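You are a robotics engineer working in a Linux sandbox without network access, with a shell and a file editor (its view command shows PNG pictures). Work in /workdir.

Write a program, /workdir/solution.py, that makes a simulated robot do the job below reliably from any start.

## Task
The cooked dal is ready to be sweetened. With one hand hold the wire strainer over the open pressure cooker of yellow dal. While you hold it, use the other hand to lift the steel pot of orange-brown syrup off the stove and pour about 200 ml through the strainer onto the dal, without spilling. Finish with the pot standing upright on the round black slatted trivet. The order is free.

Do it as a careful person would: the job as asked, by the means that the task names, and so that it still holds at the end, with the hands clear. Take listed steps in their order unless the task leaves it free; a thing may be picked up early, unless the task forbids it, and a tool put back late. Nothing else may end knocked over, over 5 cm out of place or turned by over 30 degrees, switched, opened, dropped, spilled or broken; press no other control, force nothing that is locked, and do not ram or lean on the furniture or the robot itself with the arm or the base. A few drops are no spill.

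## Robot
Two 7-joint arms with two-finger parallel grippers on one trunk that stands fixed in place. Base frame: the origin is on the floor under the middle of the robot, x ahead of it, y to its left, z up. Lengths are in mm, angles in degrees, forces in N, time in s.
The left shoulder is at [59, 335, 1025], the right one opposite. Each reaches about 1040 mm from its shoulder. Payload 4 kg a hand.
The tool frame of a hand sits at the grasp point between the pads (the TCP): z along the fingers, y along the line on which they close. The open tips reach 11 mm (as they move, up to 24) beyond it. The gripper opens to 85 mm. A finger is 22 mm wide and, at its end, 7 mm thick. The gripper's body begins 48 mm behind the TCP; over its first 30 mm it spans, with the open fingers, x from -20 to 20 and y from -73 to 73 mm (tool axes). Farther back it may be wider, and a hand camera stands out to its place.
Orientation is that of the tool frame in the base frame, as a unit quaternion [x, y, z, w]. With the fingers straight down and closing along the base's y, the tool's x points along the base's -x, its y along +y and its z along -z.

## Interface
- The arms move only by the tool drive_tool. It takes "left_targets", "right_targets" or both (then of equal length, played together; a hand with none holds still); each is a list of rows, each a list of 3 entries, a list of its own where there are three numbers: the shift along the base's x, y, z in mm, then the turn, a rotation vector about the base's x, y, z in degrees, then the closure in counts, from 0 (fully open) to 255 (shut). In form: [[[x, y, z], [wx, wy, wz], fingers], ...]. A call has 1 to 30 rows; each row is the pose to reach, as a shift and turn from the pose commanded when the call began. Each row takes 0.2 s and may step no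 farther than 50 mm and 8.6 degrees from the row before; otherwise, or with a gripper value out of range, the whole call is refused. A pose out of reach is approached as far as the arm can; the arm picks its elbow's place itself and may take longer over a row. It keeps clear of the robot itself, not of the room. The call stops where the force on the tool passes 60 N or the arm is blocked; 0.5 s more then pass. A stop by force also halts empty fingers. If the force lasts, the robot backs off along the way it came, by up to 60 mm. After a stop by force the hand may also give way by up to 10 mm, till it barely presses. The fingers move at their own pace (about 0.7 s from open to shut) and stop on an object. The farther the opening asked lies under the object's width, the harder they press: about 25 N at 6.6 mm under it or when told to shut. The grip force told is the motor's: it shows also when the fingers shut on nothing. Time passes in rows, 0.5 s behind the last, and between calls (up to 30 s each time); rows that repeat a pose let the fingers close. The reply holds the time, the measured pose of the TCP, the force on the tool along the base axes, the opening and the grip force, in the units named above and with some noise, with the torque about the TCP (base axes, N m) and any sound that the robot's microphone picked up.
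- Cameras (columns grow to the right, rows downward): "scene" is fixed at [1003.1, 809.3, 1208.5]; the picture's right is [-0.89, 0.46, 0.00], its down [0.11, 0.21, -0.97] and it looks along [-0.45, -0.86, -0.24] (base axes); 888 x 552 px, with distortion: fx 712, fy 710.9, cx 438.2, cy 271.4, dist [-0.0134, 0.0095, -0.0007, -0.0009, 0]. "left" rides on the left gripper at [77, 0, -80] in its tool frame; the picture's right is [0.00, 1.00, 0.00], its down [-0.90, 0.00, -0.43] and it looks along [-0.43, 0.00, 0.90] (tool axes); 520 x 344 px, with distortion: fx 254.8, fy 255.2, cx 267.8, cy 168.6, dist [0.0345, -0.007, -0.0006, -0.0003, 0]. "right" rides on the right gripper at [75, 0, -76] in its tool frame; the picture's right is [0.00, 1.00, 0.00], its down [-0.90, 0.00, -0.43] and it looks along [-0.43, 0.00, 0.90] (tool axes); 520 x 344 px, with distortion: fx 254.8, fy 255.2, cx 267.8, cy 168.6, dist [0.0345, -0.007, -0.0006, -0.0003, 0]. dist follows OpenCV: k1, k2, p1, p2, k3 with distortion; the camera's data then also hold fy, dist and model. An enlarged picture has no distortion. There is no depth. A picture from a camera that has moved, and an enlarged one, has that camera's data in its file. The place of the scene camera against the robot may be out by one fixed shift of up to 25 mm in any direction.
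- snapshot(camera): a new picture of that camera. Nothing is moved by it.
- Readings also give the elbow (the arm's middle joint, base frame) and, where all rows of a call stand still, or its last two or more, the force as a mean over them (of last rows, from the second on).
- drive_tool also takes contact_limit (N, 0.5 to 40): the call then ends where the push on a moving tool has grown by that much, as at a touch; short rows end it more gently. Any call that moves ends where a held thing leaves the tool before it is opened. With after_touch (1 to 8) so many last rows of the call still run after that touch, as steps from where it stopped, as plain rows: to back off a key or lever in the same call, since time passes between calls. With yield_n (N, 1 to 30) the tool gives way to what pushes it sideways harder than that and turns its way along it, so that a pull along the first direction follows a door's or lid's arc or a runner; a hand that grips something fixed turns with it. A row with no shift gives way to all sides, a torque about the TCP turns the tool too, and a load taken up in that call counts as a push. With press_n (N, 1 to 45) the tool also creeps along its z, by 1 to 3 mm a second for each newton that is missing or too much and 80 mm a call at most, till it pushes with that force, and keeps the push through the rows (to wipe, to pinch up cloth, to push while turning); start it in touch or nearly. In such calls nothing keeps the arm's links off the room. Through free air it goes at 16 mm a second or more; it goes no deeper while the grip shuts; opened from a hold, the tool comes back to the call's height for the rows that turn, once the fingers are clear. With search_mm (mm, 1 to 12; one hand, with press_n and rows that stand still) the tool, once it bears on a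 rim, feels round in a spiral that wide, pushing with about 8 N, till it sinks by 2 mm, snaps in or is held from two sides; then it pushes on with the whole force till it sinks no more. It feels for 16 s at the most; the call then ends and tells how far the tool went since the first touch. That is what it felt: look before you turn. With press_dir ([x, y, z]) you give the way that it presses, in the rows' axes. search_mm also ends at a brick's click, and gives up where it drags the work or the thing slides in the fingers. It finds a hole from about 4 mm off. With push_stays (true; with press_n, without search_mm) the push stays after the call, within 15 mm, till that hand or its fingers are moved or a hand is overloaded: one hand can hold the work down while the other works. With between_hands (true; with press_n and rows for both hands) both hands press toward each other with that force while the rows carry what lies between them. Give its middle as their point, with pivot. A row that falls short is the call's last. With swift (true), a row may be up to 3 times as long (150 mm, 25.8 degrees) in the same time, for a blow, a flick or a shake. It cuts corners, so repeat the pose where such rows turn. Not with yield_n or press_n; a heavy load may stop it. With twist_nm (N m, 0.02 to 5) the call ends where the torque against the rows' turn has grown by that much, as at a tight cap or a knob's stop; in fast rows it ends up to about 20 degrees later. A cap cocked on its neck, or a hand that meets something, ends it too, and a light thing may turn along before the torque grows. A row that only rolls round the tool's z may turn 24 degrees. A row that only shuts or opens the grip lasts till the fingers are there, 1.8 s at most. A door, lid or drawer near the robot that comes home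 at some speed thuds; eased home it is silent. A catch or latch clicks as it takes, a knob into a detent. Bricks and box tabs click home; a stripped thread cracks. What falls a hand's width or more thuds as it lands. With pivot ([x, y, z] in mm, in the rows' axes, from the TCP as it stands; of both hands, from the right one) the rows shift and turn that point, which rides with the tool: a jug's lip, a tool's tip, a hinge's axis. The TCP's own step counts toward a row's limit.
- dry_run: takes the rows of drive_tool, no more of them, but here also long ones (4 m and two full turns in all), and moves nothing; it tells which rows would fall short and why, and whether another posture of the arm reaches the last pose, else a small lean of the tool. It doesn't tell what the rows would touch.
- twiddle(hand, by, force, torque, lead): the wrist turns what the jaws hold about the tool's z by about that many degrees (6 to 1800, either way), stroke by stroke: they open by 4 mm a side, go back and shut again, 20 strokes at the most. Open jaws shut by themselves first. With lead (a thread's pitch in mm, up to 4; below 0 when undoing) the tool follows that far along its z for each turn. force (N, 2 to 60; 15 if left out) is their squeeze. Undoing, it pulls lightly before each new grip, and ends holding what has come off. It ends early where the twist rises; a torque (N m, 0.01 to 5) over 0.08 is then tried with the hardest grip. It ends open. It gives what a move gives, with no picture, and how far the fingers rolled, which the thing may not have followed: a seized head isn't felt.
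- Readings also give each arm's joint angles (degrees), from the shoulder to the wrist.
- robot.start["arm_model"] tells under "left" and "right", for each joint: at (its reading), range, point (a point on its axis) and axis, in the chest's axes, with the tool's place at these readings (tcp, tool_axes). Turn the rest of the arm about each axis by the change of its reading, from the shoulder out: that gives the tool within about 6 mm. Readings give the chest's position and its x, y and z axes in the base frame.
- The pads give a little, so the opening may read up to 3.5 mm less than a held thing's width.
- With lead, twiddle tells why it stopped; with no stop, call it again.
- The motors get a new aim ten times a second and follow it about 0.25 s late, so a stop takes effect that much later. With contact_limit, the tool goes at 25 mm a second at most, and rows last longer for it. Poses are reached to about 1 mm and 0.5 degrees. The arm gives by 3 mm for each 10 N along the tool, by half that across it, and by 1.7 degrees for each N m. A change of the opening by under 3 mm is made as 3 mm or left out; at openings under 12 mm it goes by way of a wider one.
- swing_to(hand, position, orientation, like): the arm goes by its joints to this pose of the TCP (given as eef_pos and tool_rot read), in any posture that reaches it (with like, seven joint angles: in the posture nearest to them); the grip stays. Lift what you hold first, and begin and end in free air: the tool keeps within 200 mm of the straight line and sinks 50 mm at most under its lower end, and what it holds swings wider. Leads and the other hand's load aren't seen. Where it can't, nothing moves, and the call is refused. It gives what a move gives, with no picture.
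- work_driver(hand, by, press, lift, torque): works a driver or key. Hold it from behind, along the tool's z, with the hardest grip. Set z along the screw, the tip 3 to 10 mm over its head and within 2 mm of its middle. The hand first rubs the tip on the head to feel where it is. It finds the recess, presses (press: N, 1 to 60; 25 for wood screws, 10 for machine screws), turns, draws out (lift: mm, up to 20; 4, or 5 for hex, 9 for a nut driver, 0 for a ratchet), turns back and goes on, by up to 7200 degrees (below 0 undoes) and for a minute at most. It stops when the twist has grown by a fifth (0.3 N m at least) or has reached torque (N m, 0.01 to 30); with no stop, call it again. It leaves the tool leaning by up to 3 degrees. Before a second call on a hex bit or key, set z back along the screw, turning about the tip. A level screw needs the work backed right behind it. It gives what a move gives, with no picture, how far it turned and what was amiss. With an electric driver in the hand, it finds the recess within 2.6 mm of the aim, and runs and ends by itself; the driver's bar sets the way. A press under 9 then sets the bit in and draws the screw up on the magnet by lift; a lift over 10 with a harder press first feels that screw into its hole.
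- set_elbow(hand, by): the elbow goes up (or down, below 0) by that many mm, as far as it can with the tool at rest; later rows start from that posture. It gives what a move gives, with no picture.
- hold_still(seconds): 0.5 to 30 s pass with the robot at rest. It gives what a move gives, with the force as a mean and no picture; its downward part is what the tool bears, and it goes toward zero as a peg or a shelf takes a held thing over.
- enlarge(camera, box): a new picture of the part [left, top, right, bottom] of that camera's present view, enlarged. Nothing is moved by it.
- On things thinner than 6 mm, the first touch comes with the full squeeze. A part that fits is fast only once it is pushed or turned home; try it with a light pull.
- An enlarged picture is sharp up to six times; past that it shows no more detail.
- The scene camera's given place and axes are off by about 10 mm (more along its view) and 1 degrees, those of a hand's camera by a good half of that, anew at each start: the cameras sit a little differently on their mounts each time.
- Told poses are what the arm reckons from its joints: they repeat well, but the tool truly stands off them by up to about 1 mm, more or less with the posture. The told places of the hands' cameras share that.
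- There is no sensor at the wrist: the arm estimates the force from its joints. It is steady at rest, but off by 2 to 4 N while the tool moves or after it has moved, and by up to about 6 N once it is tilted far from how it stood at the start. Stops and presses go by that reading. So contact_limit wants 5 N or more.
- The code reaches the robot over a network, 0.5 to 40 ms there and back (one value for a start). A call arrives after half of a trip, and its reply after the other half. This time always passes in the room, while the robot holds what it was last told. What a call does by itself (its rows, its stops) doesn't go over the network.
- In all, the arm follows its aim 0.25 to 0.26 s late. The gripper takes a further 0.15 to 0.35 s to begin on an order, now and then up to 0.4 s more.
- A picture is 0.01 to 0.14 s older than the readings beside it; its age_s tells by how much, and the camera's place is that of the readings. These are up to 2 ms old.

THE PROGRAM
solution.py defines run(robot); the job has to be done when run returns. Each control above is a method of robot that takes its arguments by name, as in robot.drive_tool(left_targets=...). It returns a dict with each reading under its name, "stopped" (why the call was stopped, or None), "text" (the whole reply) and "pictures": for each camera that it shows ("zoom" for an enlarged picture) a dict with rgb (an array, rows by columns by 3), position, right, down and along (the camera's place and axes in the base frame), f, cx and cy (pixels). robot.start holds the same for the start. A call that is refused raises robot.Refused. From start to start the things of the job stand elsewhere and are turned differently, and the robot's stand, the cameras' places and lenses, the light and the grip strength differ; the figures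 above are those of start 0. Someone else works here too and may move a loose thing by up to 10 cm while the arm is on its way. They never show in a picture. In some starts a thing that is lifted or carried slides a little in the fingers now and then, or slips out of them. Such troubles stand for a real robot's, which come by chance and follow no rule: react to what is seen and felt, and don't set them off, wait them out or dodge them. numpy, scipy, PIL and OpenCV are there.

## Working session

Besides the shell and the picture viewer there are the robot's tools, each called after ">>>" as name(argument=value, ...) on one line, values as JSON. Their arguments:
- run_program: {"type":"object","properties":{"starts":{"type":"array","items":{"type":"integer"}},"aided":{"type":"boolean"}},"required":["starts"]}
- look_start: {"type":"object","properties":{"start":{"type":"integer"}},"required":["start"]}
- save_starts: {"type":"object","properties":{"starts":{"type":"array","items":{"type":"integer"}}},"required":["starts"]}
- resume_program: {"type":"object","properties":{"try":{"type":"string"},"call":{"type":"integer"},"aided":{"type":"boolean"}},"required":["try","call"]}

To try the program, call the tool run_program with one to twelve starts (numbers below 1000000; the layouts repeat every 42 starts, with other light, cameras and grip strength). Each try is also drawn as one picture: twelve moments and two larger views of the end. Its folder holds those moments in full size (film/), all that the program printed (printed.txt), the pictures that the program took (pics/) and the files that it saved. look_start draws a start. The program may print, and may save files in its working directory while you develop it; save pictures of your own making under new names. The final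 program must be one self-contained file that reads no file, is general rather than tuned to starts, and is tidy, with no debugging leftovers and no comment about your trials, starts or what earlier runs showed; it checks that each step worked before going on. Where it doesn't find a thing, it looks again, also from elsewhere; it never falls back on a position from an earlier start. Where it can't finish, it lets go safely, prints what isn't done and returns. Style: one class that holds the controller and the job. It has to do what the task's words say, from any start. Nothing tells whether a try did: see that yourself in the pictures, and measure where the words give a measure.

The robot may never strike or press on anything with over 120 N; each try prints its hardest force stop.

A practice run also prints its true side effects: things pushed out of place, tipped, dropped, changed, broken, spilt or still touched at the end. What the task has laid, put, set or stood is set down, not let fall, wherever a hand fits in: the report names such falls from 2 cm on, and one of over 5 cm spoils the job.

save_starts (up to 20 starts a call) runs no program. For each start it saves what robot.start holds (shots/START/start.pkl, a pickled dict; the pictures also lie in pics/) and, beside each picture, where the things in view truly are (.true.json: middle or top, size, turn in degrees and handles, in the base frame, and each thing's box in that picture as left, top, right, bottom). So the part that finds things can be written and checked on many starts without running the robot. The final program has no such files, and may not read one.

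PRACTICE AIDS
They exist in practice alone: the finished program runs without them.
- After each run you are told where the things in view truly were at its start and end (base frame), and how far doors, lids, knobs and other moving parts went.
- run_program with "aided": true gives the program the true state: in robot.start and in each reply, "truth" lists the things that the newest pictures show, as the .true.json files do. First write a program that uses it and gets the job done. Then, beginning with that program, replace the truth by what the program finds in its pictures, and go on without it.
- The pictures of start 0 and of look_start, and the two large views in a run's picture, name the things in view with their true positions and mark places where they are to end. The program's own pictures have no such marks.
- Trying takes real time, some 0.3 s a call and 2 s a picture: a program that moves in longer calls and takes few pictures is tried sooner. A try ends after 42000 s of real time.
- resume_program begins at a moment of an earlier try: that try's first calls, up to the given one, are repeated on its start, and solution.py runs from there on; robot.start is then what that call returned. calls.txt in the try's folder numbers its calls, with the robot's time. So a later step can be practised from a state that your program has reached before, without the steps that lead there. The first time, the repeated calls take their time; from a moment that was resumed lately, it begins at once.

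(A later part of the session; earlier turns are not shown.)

>>> run_program(starts=[3,10,12,14,15,24,32,37], aided=true)

```text
start 3: the program ran to its end; ended at 60 s after 32 calls; force stops 0; side effects: syrup pot is still touched; picture: runs/015_start3/film.png
truly, at the start (base frame, mm): wire strainer middle [478.0, 280.0, 824.0], turned 4.0 degrees; steel pot middle [819.0, -50.0, 982.0], turned -90.0 degrees; pressure cooker middle [463.0, -452.0, 858.0], turned -92.0 degrees; trivet middle [588.0, 87.0, 808.0], turned -2.0 degrees; rear burner knob middle [670.0, -275.0, 855.0], turned to 0.0 degrees (shut 0.0, open 170.0); left burner knob middle [670.0, -110.0, 855.0], turned to 0.0 degrees (shut 0.0, open 170.0)
truly, at the end (base frame, mm): wire strainer middle [478.0, 280.0, 824.0], turned 4.0 degrees; steel pot middle [798.0, -64.0, 984.0], turned -91.0 degrees; pressure cooker middle [463.0, -452.0, 858.0], turned -92.0 degrees; trivet middle [588.0, 87.0, 808.0], turned -2.0 degrees; burner head middle [819.0, -50.0, 918.0], turned -90.0 degrees; pan support middle [822.0, -50.0, 924.0], turned -69.0 degrees; left burner knob middle [670.0, -110.0, 855.0], turned to 0.0 degrees (shut 0.0, open 170.0); rear burner knob middle [670.0, -275.0, 855.0], turned to 0.0 degrees (shut 0.0, open 170.0); burner head middle [925.0, -275.0, 918.0], turned -90.0 degrees; pan support middle [925.0, -276.0, 924.0], turned -90.0 degrees; pot tongs middle [764.0, 217.0, 805.0], turned -82.0 degrees; tongs arm middle [783.0, 205.0, 807.0], turned to 9.0 degrees (shut 0.0, open 32.0); serving spoon middle [501.0, 597.0, 810.0], turned -91.0 degrees; burner head middle [819.0, -500.0, 918.0], turned -90.0 degrees; pan support middle [819.0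, -500.0, 924.0], turned -90.0 degrees
truly, parts that move: rear burner knob turns from 0 (shut) to 170 (open) degrees: 0 at the start, 0 to 0 on the way, 0 at the end; left burner knob turns from 0 (shut) to 170 (open) degrees: 0 at the start, 0 to 0 on the way, 0 at the end; right burner knob turns from 0 (shut) to 170 (open) degrees: 0 at the start, 0 to 0 on the way, 0 at the end; tongs arm turns from 0 (shut) to 32 (open) degrees: 9 at the start, 9 to 9 on the way, 9 at the end
variant (66, 0, 44)
  ~~~~~~~~~~~~~~~~~~~~~~~~~~~~~~~~~~~~~~~~~~~~~~~~~~~~~~^^
  File "solution.py", line 1086, in <lambda>
    (getattr(j,n) if isinstance(n,str) else (lambda:n(j)))(); j.mark(n if isinstance(n,str) else n.__name__)
                                                    ~^^^
  File "solution.py", line 1131, in exp
    s.move('right',shifted(base,(-60,-200,40) if leg%2==0 else (0,0,28)),CARRY,12); n+=1; note(f'leg{n}')
    ~~~~~~^^^^^^^^^^^^^^^^^^^^^^^^^^^^^^^^^^^^^^^^^^^^^^^^^^^^^^^^^^^^^^^^^^^^^^^^
  File "solution.py", line 530, in move
    self.drive(hand, paced(self.path_to(hand, goal), pace))
    ~~~~~~~~~~^^^^^^^^^^^^^^^^^^^^^^^^^^^^^^^^^^^^^^^^^^^^^
  File "solution.py", line 524, in drive
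    raise RuntimeError(f"the {hand} arm was {self.readings['stopped']}")
RuntimeError: the right arm was stopped in row 4 (right hand): the arm was blocked; the commanded pose is now the measured one

start 10: the program ran to its end; ended at 138 s after 84 calls; force stops 0; side effects: syrup pot is still touched; picture: runs/015_start10/film.png
truly, at the start (base frame, mm): wire strainer middle [522.0, 189.0, 824.0], turned -1.0 degrees; steel pot middle [819.0, 50.0, 982.0], turned -90.0 degrees; pressure cooker middle [535.0, -141.0, 858.0], turned 96.0 degrees; trivet middle [497.0, 377.0, 808.0], turned -96.0 degrees; left burner knob middle [670.0, -10.0, 855.0], turned to 0.0 degrees (shut 0.0, open 170.0); rear burner knob middle [670.0, -175.0, 855.0], turned to 0.0 degrees (shut 0.0, open 170.0); right burner knob middle [670.0, -340.0, 855.0], turned to 0.0 degrees (shut 0.0, open 170.0); burner head middle [819.0, 50.0, 918.0], turned -90.0 degrees; pan support middle [821.0, 47.0, 924.0], turned -90.0 degrees
truly, at the end (base frame, mm): wire strainer middle [522.0, 189.0, 824.0], turned -1.0 degrees; steel pot middle [765.0, -157.0, 1016.0], turned -87.0 degrees; pressure cooker middle [535.0, -141.0, 858.0], turned 96.0 degrees; trivet middle [497.0, 377.0, 808.0], turned -96.0 degrees; rear burner knob middle [670.0, -175.0, 855.0], turned to 0.0 degrees (shut 0.0, open 170.0); right burner knob middle [670.0, -340.0, 855.0], turned to 0.0 degrees (shut 0.0, open 170.0); burner head middle [925.0, -175.0, 918.0], turned -90.0 degrees; pan support middle [925.0, -176.0, 924.0], turned -90.0 degrees; burner head middle [819.0, -400.0, 918.0], turned -90.0 degrees; pan support middle [819.0, -400.0, 924.0], turned -90.0 degrees;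 left burner knob middle [670.0, -10.0, 855.0], turned to 0.0 degrees (shut 0.0, open 170.0); burner head middle [819.0, 50.0, 918.0], turned -90.0 degrees; pan support middle [820.0, 48.0, 924.0], turned -90.0 degrees; serving spoon middle [501.0, 697.0, 810.0], turned -91.0 degrees
truly, parts that move: left burner knob turns from 0 (shut) to 170 (open) degrees: 0 at the start, 0 to 0 on the way, 0 at the end; rear burner knob turns from 0 (shut) to 170 (open) degrees: 0 at the start, 0 to 0 on the way, 0 at the end; right burner knob turns from 0 (shut) to 170 (open) degrees: 0 at the start, 0 to 0 on the way, 0 at the end; tongs arm turns from 0 (shut) to 32 (open) degrees: 9 at the start, 9 to 9 on the way, 9 at the end
variant (66, 15, 45)
ot'); H=s.held['pot']; t=s.robot.truth['steel pot']
    ~~~~~~~~~~~~^^^^^^^
  File "solution.py", line 1062, in check_seat
    old=s.held[name]; v=Job.check_seat(s,name); d=inv(old)@s.held[name]
                        ~~~~~~~~~~~~~~^^^^^^^^
  File "solution.py", line 702, in check_seat
    view, outline = self.look(hand), HANDLE if name == "strainer" else outline_of(name)
                    ~~~~~~~~~^^^^^^
  File "solution.py", line 1055, in look
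    v=Job.look(s,hand,*a); st=[x.name for x in traceback.extract_stack()[:-1]][-2:]
  File "solution.py", line 604, in look
    return make_view(self.robot.snapshot(camera=hand)["pictures"][hand], self.tool(hand))
                     ~~~~~~~~~~~~~~~~~~~^^^^^^^^^^^^^
  File "solution.py", line 1033, in call
    if time.time()-s.t0>s.limit: raise Stop('watchdog')
                                 ^^^^^^^^^^^^^^^^^^^^^^
<run_path>.Stop: watchdog

start 12: the program ran to its end; ended at 183 s after 113 calls; force stops 0; side effects: none; picture: runs/015_start12/film.png
truly, at the start (base frame, mm): wire strainer middle [404.0, 182.0, 824.0], turned 85.0 degrees; steel pot middle [819.0, 50.0, 982.0], turned -90.0 degrees; pressure cooker middle [544.0, -309.0, 858.0], turned -104.0 degrees; trivet middle [591.0, 182.0, 808.0], turned -152.0 degrees; left burner knob middle [670.0, -10.0, 855.0], turned to 0.0 degrees (shut 0.0, open 170.0)
truly, at the end (base frame, mm): wire strainer middle [404.0, 182.0, 824.0], turned 85.0 degrees; steel pot middle [819.0, 51.0, 982.0], turned -90.0 degrees; pressure cooker middle [544.0, -309.0, 858.0], turned -104.0 degrees; trivet middle [591.0, 182.0, 808.0], turned -152.0 degrees; burner head middle [819.0, 50.0, 918.0], turned -90.0 degrees; pan support middle [821.0, 49.0, 924.0], turned -91.0 degrees; burner head middle [925.0, -175.0, 918.0], turned -90.0 degrees; pan support middle [925.0, -176.0, 924.0], turned -90.0 degrees; rear burner knob middle [670.0, -175.0, 855.0], turned to 0.0 degrees (shut 0.0, open 170.0); pot tongs middle [764.0, 317.0, 805.0], turned -82.0 degrees; tongs arm middle [783.0, 305.0, 807.0], turned to 9.0 degrees (shut 0.0, open 32.0); burner head middle [819.0, -400.0, 918.0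], turned -90.0 degrees; pan support middle [819.0, -400.0, 924.0], turned -90.0 degrees; serving spoon middle [501.0, 697.0, 810.0], turned -91.0 degrees
truly, parts that move: left burner knob turns from 0 (shut) to 170 (open) degrees: 0 at the start, 0 to 0 on the way, 0 at the end; rear burner knob turns from 0 (shut) to 170 (open) degrees: 0 at the start, 0 to 0 on the way, 0 at the end; right burner knob turns from 0 (shut) to 170 (open) degrees: 0 at the start, 0 to 0 on the way, 0 at the end; tongs arm turns from 0 (shut) to 32 (open) degrees: 9 at the start, 9 to 9 on the way, 9 at the end
variant (68, 15, 48)
 File "solution.py", line 840, in let_go
    self.pass_by(hand, backed(self.tool(hand), 65), GENTLE)
    ~~~~~~~~~~~~^^^^^^^^^^^^^^^^^^^^^^^^^^^^^^^^^^^^^^^^^^^
  File "solution.py", line 538, in pass_by
    self.move(hand, self.within_reach(hand, goal, 200.0, 712.0), pace, slack)
    ~~~~~~~~~^^^^^^^^^^^^^^^^^^^^^^^^^^^^^^^^^^^^^^^^^^^^^^^^^^^^^^^^^^^^^^^^
  File "solution.py", line 530, in move
    self.drive(hand, paced(self.path_to(hand, goal), pace))
    ~~~~~~~~~~^^^^^^^^^^^^^^^^^^^^^^^^^^^^^^^^^^^^^^^^^^^^^
  File "solution.py", line 519, in drive
    self.readings = self.robot.drive_tool(**{f"{hand}_targets": rows}, **limit)
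                    ~~~~~~~~~~~~~~~~~~~~~^^^^^^^^^^^^^^^^^^^^^^^^^^^^^^^^^^^^^^
  File "solution.py", line 1033, in call
    if time.time()-s.t0>s.limit: raise Stop('watchdog')
                                 ^^^^^^^^^^^^^^^^^^^^^^
<run_path>.Stop: watchdog

start 14: the program ran to its end; ended at 176 s after 114 calls; force stops 0; side effects: none; picture: runs/015_start14/film.png
truly, at the start (base frame, mm): wire strainer middle [410.0, 132.0, 824.0], turned -90.0 degrees; steel pot middle [819.0, 50.0, 982.0], turned -90.0 degrees; pressure cooker middle [500.0, -164.0, 858.0], turned -90.0 degrees; trivet middle [592.0, 321.0, 808.0], turned 26.0 degrees; left burner knob middle [670.0, -10.0, 855.0], turned to 0.0 degrees (shut 0.0, open 170.0); rear burner knob middle [670.0, -175.0, 855.0], turned to 0.0 degrees (shut 0.0, open 170.0)
truly, at the end (base frame, mm): wire strainer middle [410.0, 132.0, 824.0], turned -90.0 degrees; steel pot middle [818.0, 50.0, 982.0], turned -88.0 degrees; pressure cooker middle [500.0, -164.0, 858.0], turned -90.0 degrees; trivet middle [592.0, 321.0, 808.0], turned 26.0 degrees; burner head middle [819.0, 50.0, 918.0], turned -90.0 degrees; pan support middle [821.0, 48.0, 924.0], turned -90.0 degrees; left burner knob middle [670.0, -10.0, 855.0], turned to 0.0 degrees (shut 0.0, open 170.0); rear burner knob middle [670.0, -175.0, 855.0], turned to 0.0 degrees (shut 0.0, open 170.0); burner head middle [925.0, -175.0, 918.0], turned -90.0 degrees; pan support middle [925.0, -176.0, 924.0], turned -90.0 degrees; right burner knob middle [670.0, -340.0, 855.0], turned to 0.0 degrees (shut 0.0, open 170.0); burner head middle [819.0, -400.0, 918.0], turned -90.0 degrees; pan support middle [819.0, -400.0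, 924.0], turned -90.0 degrees; pot tongs middle [764.0, 317.0, 805.0], turned -82.0 degrees; tongs arm middle [783.0, 305.0, 807.0], turned to 9.0 degrees (shut 0.0, open 32.0); serving spoon middle [501.0, 697.0, 810.0], turned -91.0 degrees
truly, parts that move: left burner knob turns from 0 (shut) to 170 (open) degrees: 0 at the start, 0 to 0 on the way, 0 at the end; rear burner knob turns from 0 (shut) to 170 (open) degrees: 0 at the start, 0 to 0 on the way, 0 at the end; right burner knob turns from 0 (shut) to 170 (open) degrees: 0 at the start, 0 to 0 on the way, 0 at the end; tongs arm turns from 0 (shut) to 32 (open) degrees: 9 at the start, 9 to 9 on the way, 9 at the end
variant (67, 25, 47)

start 15: the program ran to its end; ended at 106 s after 69 calls; force stops 0; side effects: syrup pot is still touched; picture: runs/015_start15/film.png
truly, at the start (base frame, mm): wire strainer middle [410.0, 132.0, 824.0], turned -90.0 degrees; steel pot middle [819.0, 50.0, 982.0], turned -90.0 degrees; pressure cooker middle [500.0, -164.0, 858.0], turned -90.0 degrees; trivet middle [580.0, 189.0, 808.0], turned 151.0 degrees
truly, at the end (base frame, mm): wire strainer middle [410.0, 132.0, 824.0], turned -90.0 degrees; steel pot middle [820.0, 51.0, 1006.0], turned -92.0 degrees; pressure cooker middle [500.0, -164.0, 858.0], turned -90.0 degrees; trivet middle [580.0, 189.0, 808.0], turned 151.0 degrees; burner head middle [819.0, 50.0, 918.0], turned -90.0 degrees; pan support middle [820.0, 47.0, 924.0], turned -90.0 degrees; left burner knob middle [670.0, -10.0, 855.0], turned to 0.0 degrees (shut 0.0, open 170.0); burner head middle [925.0, -175.0, 918.0], turned -90.0 degrees; pan support middle [925.0, -176.0, 924.0], turned -90.0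 degrees; rear burner knob middle [670.0, -175.0, 855.0], turned to 0.0 degrees (shut 0.0, open 170.0); right burner knob middle [670.0, -340.0, 855.0], turned to 0.0 degrees (shut 0.0, open 170.0); tongs arm middle [783.0, 305.0, 807.0], turned to 9.0 degrees (shut 0.0, open 32.0); pot tongs middle [764.0, 317.0, 805.0], turned -82.0 degrees; burner head middle [819.0, -400.0, 918.0], turned -90.0 degrees; pan support middle [819.0, -400.0, 924.0], turned -90.0 degrees; serving spoon middle [501.0, 697.0, 810.0], turned -91.0 degrees
truly, parts that move: rear burner knob turns from 0 (shut) to 170 (open) degrees: 0 at the start, 0 to 0 on the way, 0 at the end; right burner knob turns from 0 (shut) to 170 (open) degrees: 0 at the start, 0 to 0 on the way, 0 at the end; left burner knob turns from 0 (shut) to 170 (open) degrees: 0 at the start, 0 to 0 on the way, 0 at the end; tongs arm turns from 0 (shut) to 32 (open) degrees: 9 at the start, 9 to 9 on the way, 9 at the end
variant (64, 35, 42.5)
ot'); H=s.held['pot']; t=s.robot.truth['steel pot']
    ~~~~~~~~~~~~^^^^^^^
  File "solution.py", line 1062, in check_seat
    old=s.held[name]; v=Job.check_seat(s,name); d=inv(old)@s.held[name]
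                        ~~~~~~~~~~~~~~^^^^^^^^
  File "solution.py", line 702, in check_seat
    view, outline = self.look(hand), HANDLE if name == "strainer" else outline_of(name)
                    ~~~~~~~~~^^^^^^
  File "solution.py", line 1055, in look
    v=Job.look(s,hand,*a); st=[x.name for x in traceback.extract_stack()[:-1]][-2:]
  File "solution.py", line 604, in look
    return make_view(self.robot.snapshot(camera=hand)["pictures"][hand], self.tool(hand))
                     ~~~~~~~~~~~~~~~~~~~^^^^^^^^^^^^^
  File "solution.py", line 1033, in call
    if time.time()-s.t0>s.limit: raise Stop('watchdog')
                                 ^^^^^^^^^^^^^^^^^^^^^^
<run_path>.Stop: watchdog

start 24: the program ran to its end; ended at 54 s after 31 calls; force stops 0; side effects: syrup pot tipped; spilled 405 ml or g; syrup pot is still touched; something was spilt; picture: runs/015_start24/film.png
truly, at the start (base frame, mm): wire strainer middle [410.0, 132.0, 824.0], turned -90.0 degrees; steel pot middle [819.0, 50.0, 982.0], turned -90.0 degrees; pressure cooker middle [500.0, -164.0, 858.0], turned -90.0 degrees; trivet middle [577.0, 162.0, 808.0], turned 169.0 degrees; left burner knob middle [670.0, -10.0, 855.0], turned to 0.0 degrees (shut 0.0, open 170.0); rear burner knob middle [670.0, -175.0, 855.0], turned to 0.0 degrees (shut 0.0, open 170.0)
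truly, at the end (base frame, mm): wire strainer middle [410.0, 132.0, 824.0], turned -90.0 degrees; steel pot middle [815.0, -51.0, 987.0], turned -76.0 degrees; pressure cooker middle [500.0, -164.0, 858.0], turned -90.0 degrees; trivet middle [577.0, 162.0, 808.0], turned 169.0 degrees; burner head middle [819.0, 52.0, 918.0], turned -90.0 degrees; pan support middle [821.0, 49.0, 924.0], turned -92.0 degrees; burner head middle [925.0, -175.0, 918.0], turned -90.0 degrees; pan support middle [926.0, -177.0, 924.0], turned -105.0 degrees; left burner knob middle [670.0, -10.0, 855.0], turned to 0.0 degrees (shut 0.0, open 170.0); rear burner knob middle [670.0, -175.0, 855.0], turned to 0.0 degrees (shut 0.0, open 170.0); burner head middle [819.0, -400.0, 918.0], turned -90.0 degrees; pan support middle [819.0, -400.0, 924.0], turned -90.0 degrees; serving spoon middle [501.0, 697.0, 810.0], turned -91.0 degrees
truly, parts that move: left burner knob turns from 0 (shut) to 170 (open) degrees: 0 at the start, 0 to 0 on the way, 0 at the end; rear burner knob turns from 0 (shut) to 170 (open) degrees: 0 at the start, 0 to 0 on the way, 0 at the end; right burner knob turns from 0 (shut) to 170 (open) degrees: 0 at the start, 0 to 0 on the way, 0 at the end; tongs arm turns from 0 (shut) to 32 (open) degrees: 9 at the start, 9 to 9 on the way, 9 at the end
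variant (66, 35, 46)
~~~~~~~~~~~~~~~~~~~~~~~~~~~~~~~~~~~~~~~~~~~~~~~~~^^
  File "solution.py", line 1086, in <lambda>
    (getattr(j,n) if isinstance(n,str) else (lambda:n(j)))(); j.mark(n if isinstance(n,str) else n.__name__)
                                                    ~^^^
  File "solution.py", line 1131, in exp
    s.move('right',shifted(base,(-60,-200,40) if leg%2==0 else (0,0,28)),CARRY,12); n+=1; note(f'leg{n}')
    ~~~~~~^^^^^^^^^^^^^^^^^^^^^^^^^^^^^^^^^^^^^^^^^^^^^^^^^^^^^^^^^^^^^^^^^^^^^^^^
  File "solution.py", line 530, in move
    self.drive(hand, paced(self.path_to(hand, goal), pace))
    ~~~~~~~~~~^^^^^^^^^^^^^^^^^^^^^^^^^^^^^^^^^^^^^^^^^^^^^
  File "solution.py", line 520, in drive
    self.check_loads()
    ~~~~~~~~~~~~~~~~^^
  File "solution.py", line 570, in check_loads
    raise RuntimeError(f"the {name} slipped out of the fingers")
RuntimeError: the pot slipped out of the fingers

start 32: the program ran to its end; ended at 73 s after 40 calls; force stops 0; side effects: syrup pot is still touched; picture: runs/015_start32/film.png
truly, at the start (base frame, mm): wire strainer middle [410.0, 82.0, 824.0], turned -90.0 degrees; steel pot middle [819.0, 0.0, 982.0], turned -90.0 degrees; pressure cooker middle [485.0, -335.0, 858.0], turned -122.0 degrees; trivet middle [593.0, 197.0, 808.0], turned 66.0 degrees
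truly, at the end (base frame, mm): wire strainer middle [410.0, 82.0, 824.0], turned -90.0 degrees; steel pot middle [794.0, -7.0, 984.0], turned -88.0 degrees; pressure cooker middle [485.0, -335.0, 858.0], turned -122.0 degrees; trivet middle [593.0, 197.0, 808.0], turned 66.0 degrees; burner head middle [819.0, 0.0, 918.0], turned -90.0 degrees; pan support middle [822.0, -1.0, 924.0], turned -70.0 degrees; left burner knob middle [670.0, -60.0, 855.0], turned to 0.0 degrees (shut 0.0, open 170.0); rear burner knob middle [670.0, -225.0, 855.0], turned to 0.0 degrees (shut 0.0, open 170.0); burner head middle [925.0, -225.0, 918.0], turned -90.0 degrees; pan support middle [925.0, -226.0, 924.0], turned -90.0 degrees; pot tongs middle [764.0, 267.0, 805.0], turned -82.0 degrees; tongs arm middle [783.0, 255.0, 807.0], turned to 9.0 degrees (shut 0.0, open 32.0); serving spoon middle [501.0, 647.0, 810.0], turned -91.0 degrees; right burner knob middle [670.0, -390.0, 855.0], turned to 0.0 degrees (shut 0.0, open 170.0); burner head middle [819.0, -450.0, 918.0], turned -90.0 degrees; pan support middle [819.0, -450.0, 924.0], turned -90.0 degrees
truly, parts that move: rear burner knob turns from 0 (shut) to 170 (open) degrees: 0 at the start, 0 to 0 on the way, 0 at the end; right burner knob turns from 0 (shut) to 170 (open) degrees: 0 at the start, 0 to 0 on the way, 0 at the end; left burner knob turns from 0 (shut) to 170 (open) degrees: 0 at the start, 0 to 0 on the way, 0 at the end; tongs arm turns from 0 (shut) to 32 (open) degrees: 9 at the start, 9 to 9 on the way, 9 at the end
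variant (64, 0, 41)
  ~~~~~~~~~~~~~~~~~~~~~~~~~~~~~~~~~~~~~~~~~~~~~~~~~~~~~~^^
  File "solution.py", line 1086, in <lambda>
    (getattr(j,n) if isinstance(n,str) else (lambda:n(j)))(); j.mark(n if isinstance(n,str) else n.__name__)
                                                    ~^^^
  File "solution.py", line 1131, in exp
    s.move('right',shifted(base,(-60,-200,40) if leg%2==0 else (0,0,28)),CARRY,12); n+=1; note(f'leg{n}')
    ~~~~~~^^^^^^^^^^^^^^^^^^^^^^^^^^^^^^^^^^^^^^^^^^^^^^^^^^^^^^^^^^^^^^^^^^^^^^^^
  File "solution.py", line 530, in move
    self.drive(hand, paced(self.path_to(hand, goal), pace))
    ~~~~~~~~~~^^^^^^^^^^^^^^^^^^^^^^^^^^^^^^^^^^^^^^^^^^^^^
  File "solution.py", line 524, in drive
    raise RuntimeError(f"the {hand} arm was {self.readings['stopped']}")
RuntimeError: the right arm was stopped in row 4 (right hand): the arm was blocked; the commanded pose is now the measured one

start 37: the program ran to its end; ended at 107 s after 62 calls; force stops 0; side effects: syrup pot is still touched; picture: runs/015_start37/film.png
truly, at the start (base frame, mm): wire strainer middle [403.0, 118.0, 824.0], turned 88.0 degrees; steel pot middle [819.0, -50.0, 982.0], turned -90.0 degrees; pressure cooker middle [500.0, -264.0, 858.0], turned -90.0 degrees; trivet middle [580.0, 261.0, 808.0], turned 178.0 degrees; left burner knob middle [670.0, -110.0, 855.0], turned to 0.0 degrees (shut 0.0, open 170.0)
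truly, at the end (base frame, mm): wire strainer middle [403.0, 118.0, 824.0], turned 88.0 degrees; steel pot middle [813.0, -53.0, 988.0], turned -91.0 degrees; pressure cooker middle [500.0, -264.0, 858.0], turned -90.0 degrees; trivet middle [580.0, 261.0, 808.0], turned 178.0 degrees; burner head middle [819.0, -50.0, 918.0], turned -90.0 degrees; pan support middle [820.0, -51.0, 924.0], turned -89.0 degrees; left burner knob middle [670.0, -110.0, 855.0], turned to 0.0 degrees (shut 0.0, open 170.0); rear burner knob middle [670.0, -275.0, 855.0], turned to 0.0 degrees (shut 0.0, open 170.0); burner head middle [925.0, -275.0, 918.0], turned -90.0 degrees; pan support middle [925.0, -276.0, 924.0], turned -90.0 degrees; pot tongs middle [764.0, 217.0, 805.0], turned -82.0 degrees; tongs arm middle [783.0, 205.0, 807.0], turned to 9.0 degrees (shut 0.0, open 32.0); serving spoon middle [501.0, 597.0, 810.0], turned -91.0 degrees; right burner knob middle [670.0, -440.0, 855.0], turned to 0.0 degrees (shut 0.0, open 170.0); pan support middle [819.0, -500.0, 924.0], turned -90.0 degrees
truly, parts that move: left burner knob turns from 0 (shut) to 170 (open) degrees: 0 at the start, 0 to 0 on the way, 0 at the end; rear burner knob turns from 0 (shut) to 170 (open) degrees: 0 at the start, 0 to 0 on the way, 0 at the end; right burner knob turns from 0 (shut) to 170 (open) degrees: 0 at the start, 0 to 0 on the way, 0 at the end; tongs arm turns from 0 (shut) to 32 (open) degrees: 9 at the start, 9 to 9 on the way, 9 at the end
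variant (68, 0, 48)
   ~~~~~~~~~~~~^^^^^^^^^^^^^^^^^^^^^^^^^^^^^^^^^^^^^^^^^^^^^^^^^^^^^^^^^
  File "solution.py", line 847, in lower_onto
    return self.feel_toward(hand, self.tool_for(name, shifted(pose, -press * UP)), CREEP, 7, press + 5)
           ~~~~~~~~~~~~~~~~^^^^^^^^^^^^^^^^^^^^^^^^^^^^^^^^^^^^^^^^^^^^^^^^^^^^^^^^^^^^^^^^^^^^^^^^^^^^
  File "solution.py", line 548, in feel_toward
    self.drive(hand, paced(self.path_to(hand, goal), pace), touch=force)
    ~~~~~~~~~~^^^^^^^^^^^^^^^^^^^^^^^^^^^^^^^^^^^^^^^^^^^^^^^^^^^^^^^^^^
  File "solution.py", line 519, in drive
    self.readings = self.robot.drive_tool(**{f"{hand}_targets": rows}, **limit)
                    ~~~~~~~~~~~~~~~~~~~~~^^^^^^^^^^^^^^^^^^^^^^^^^^^^^^^^^^^^^^
  File "solution.py", line 1033, in call
    if time.time()-s.t0>s.limit: raise Stop('watchdog')
                                 ^^^^^^^^^^^^^^^^^^^^^^
<run_path>.Stop: watchdog
```

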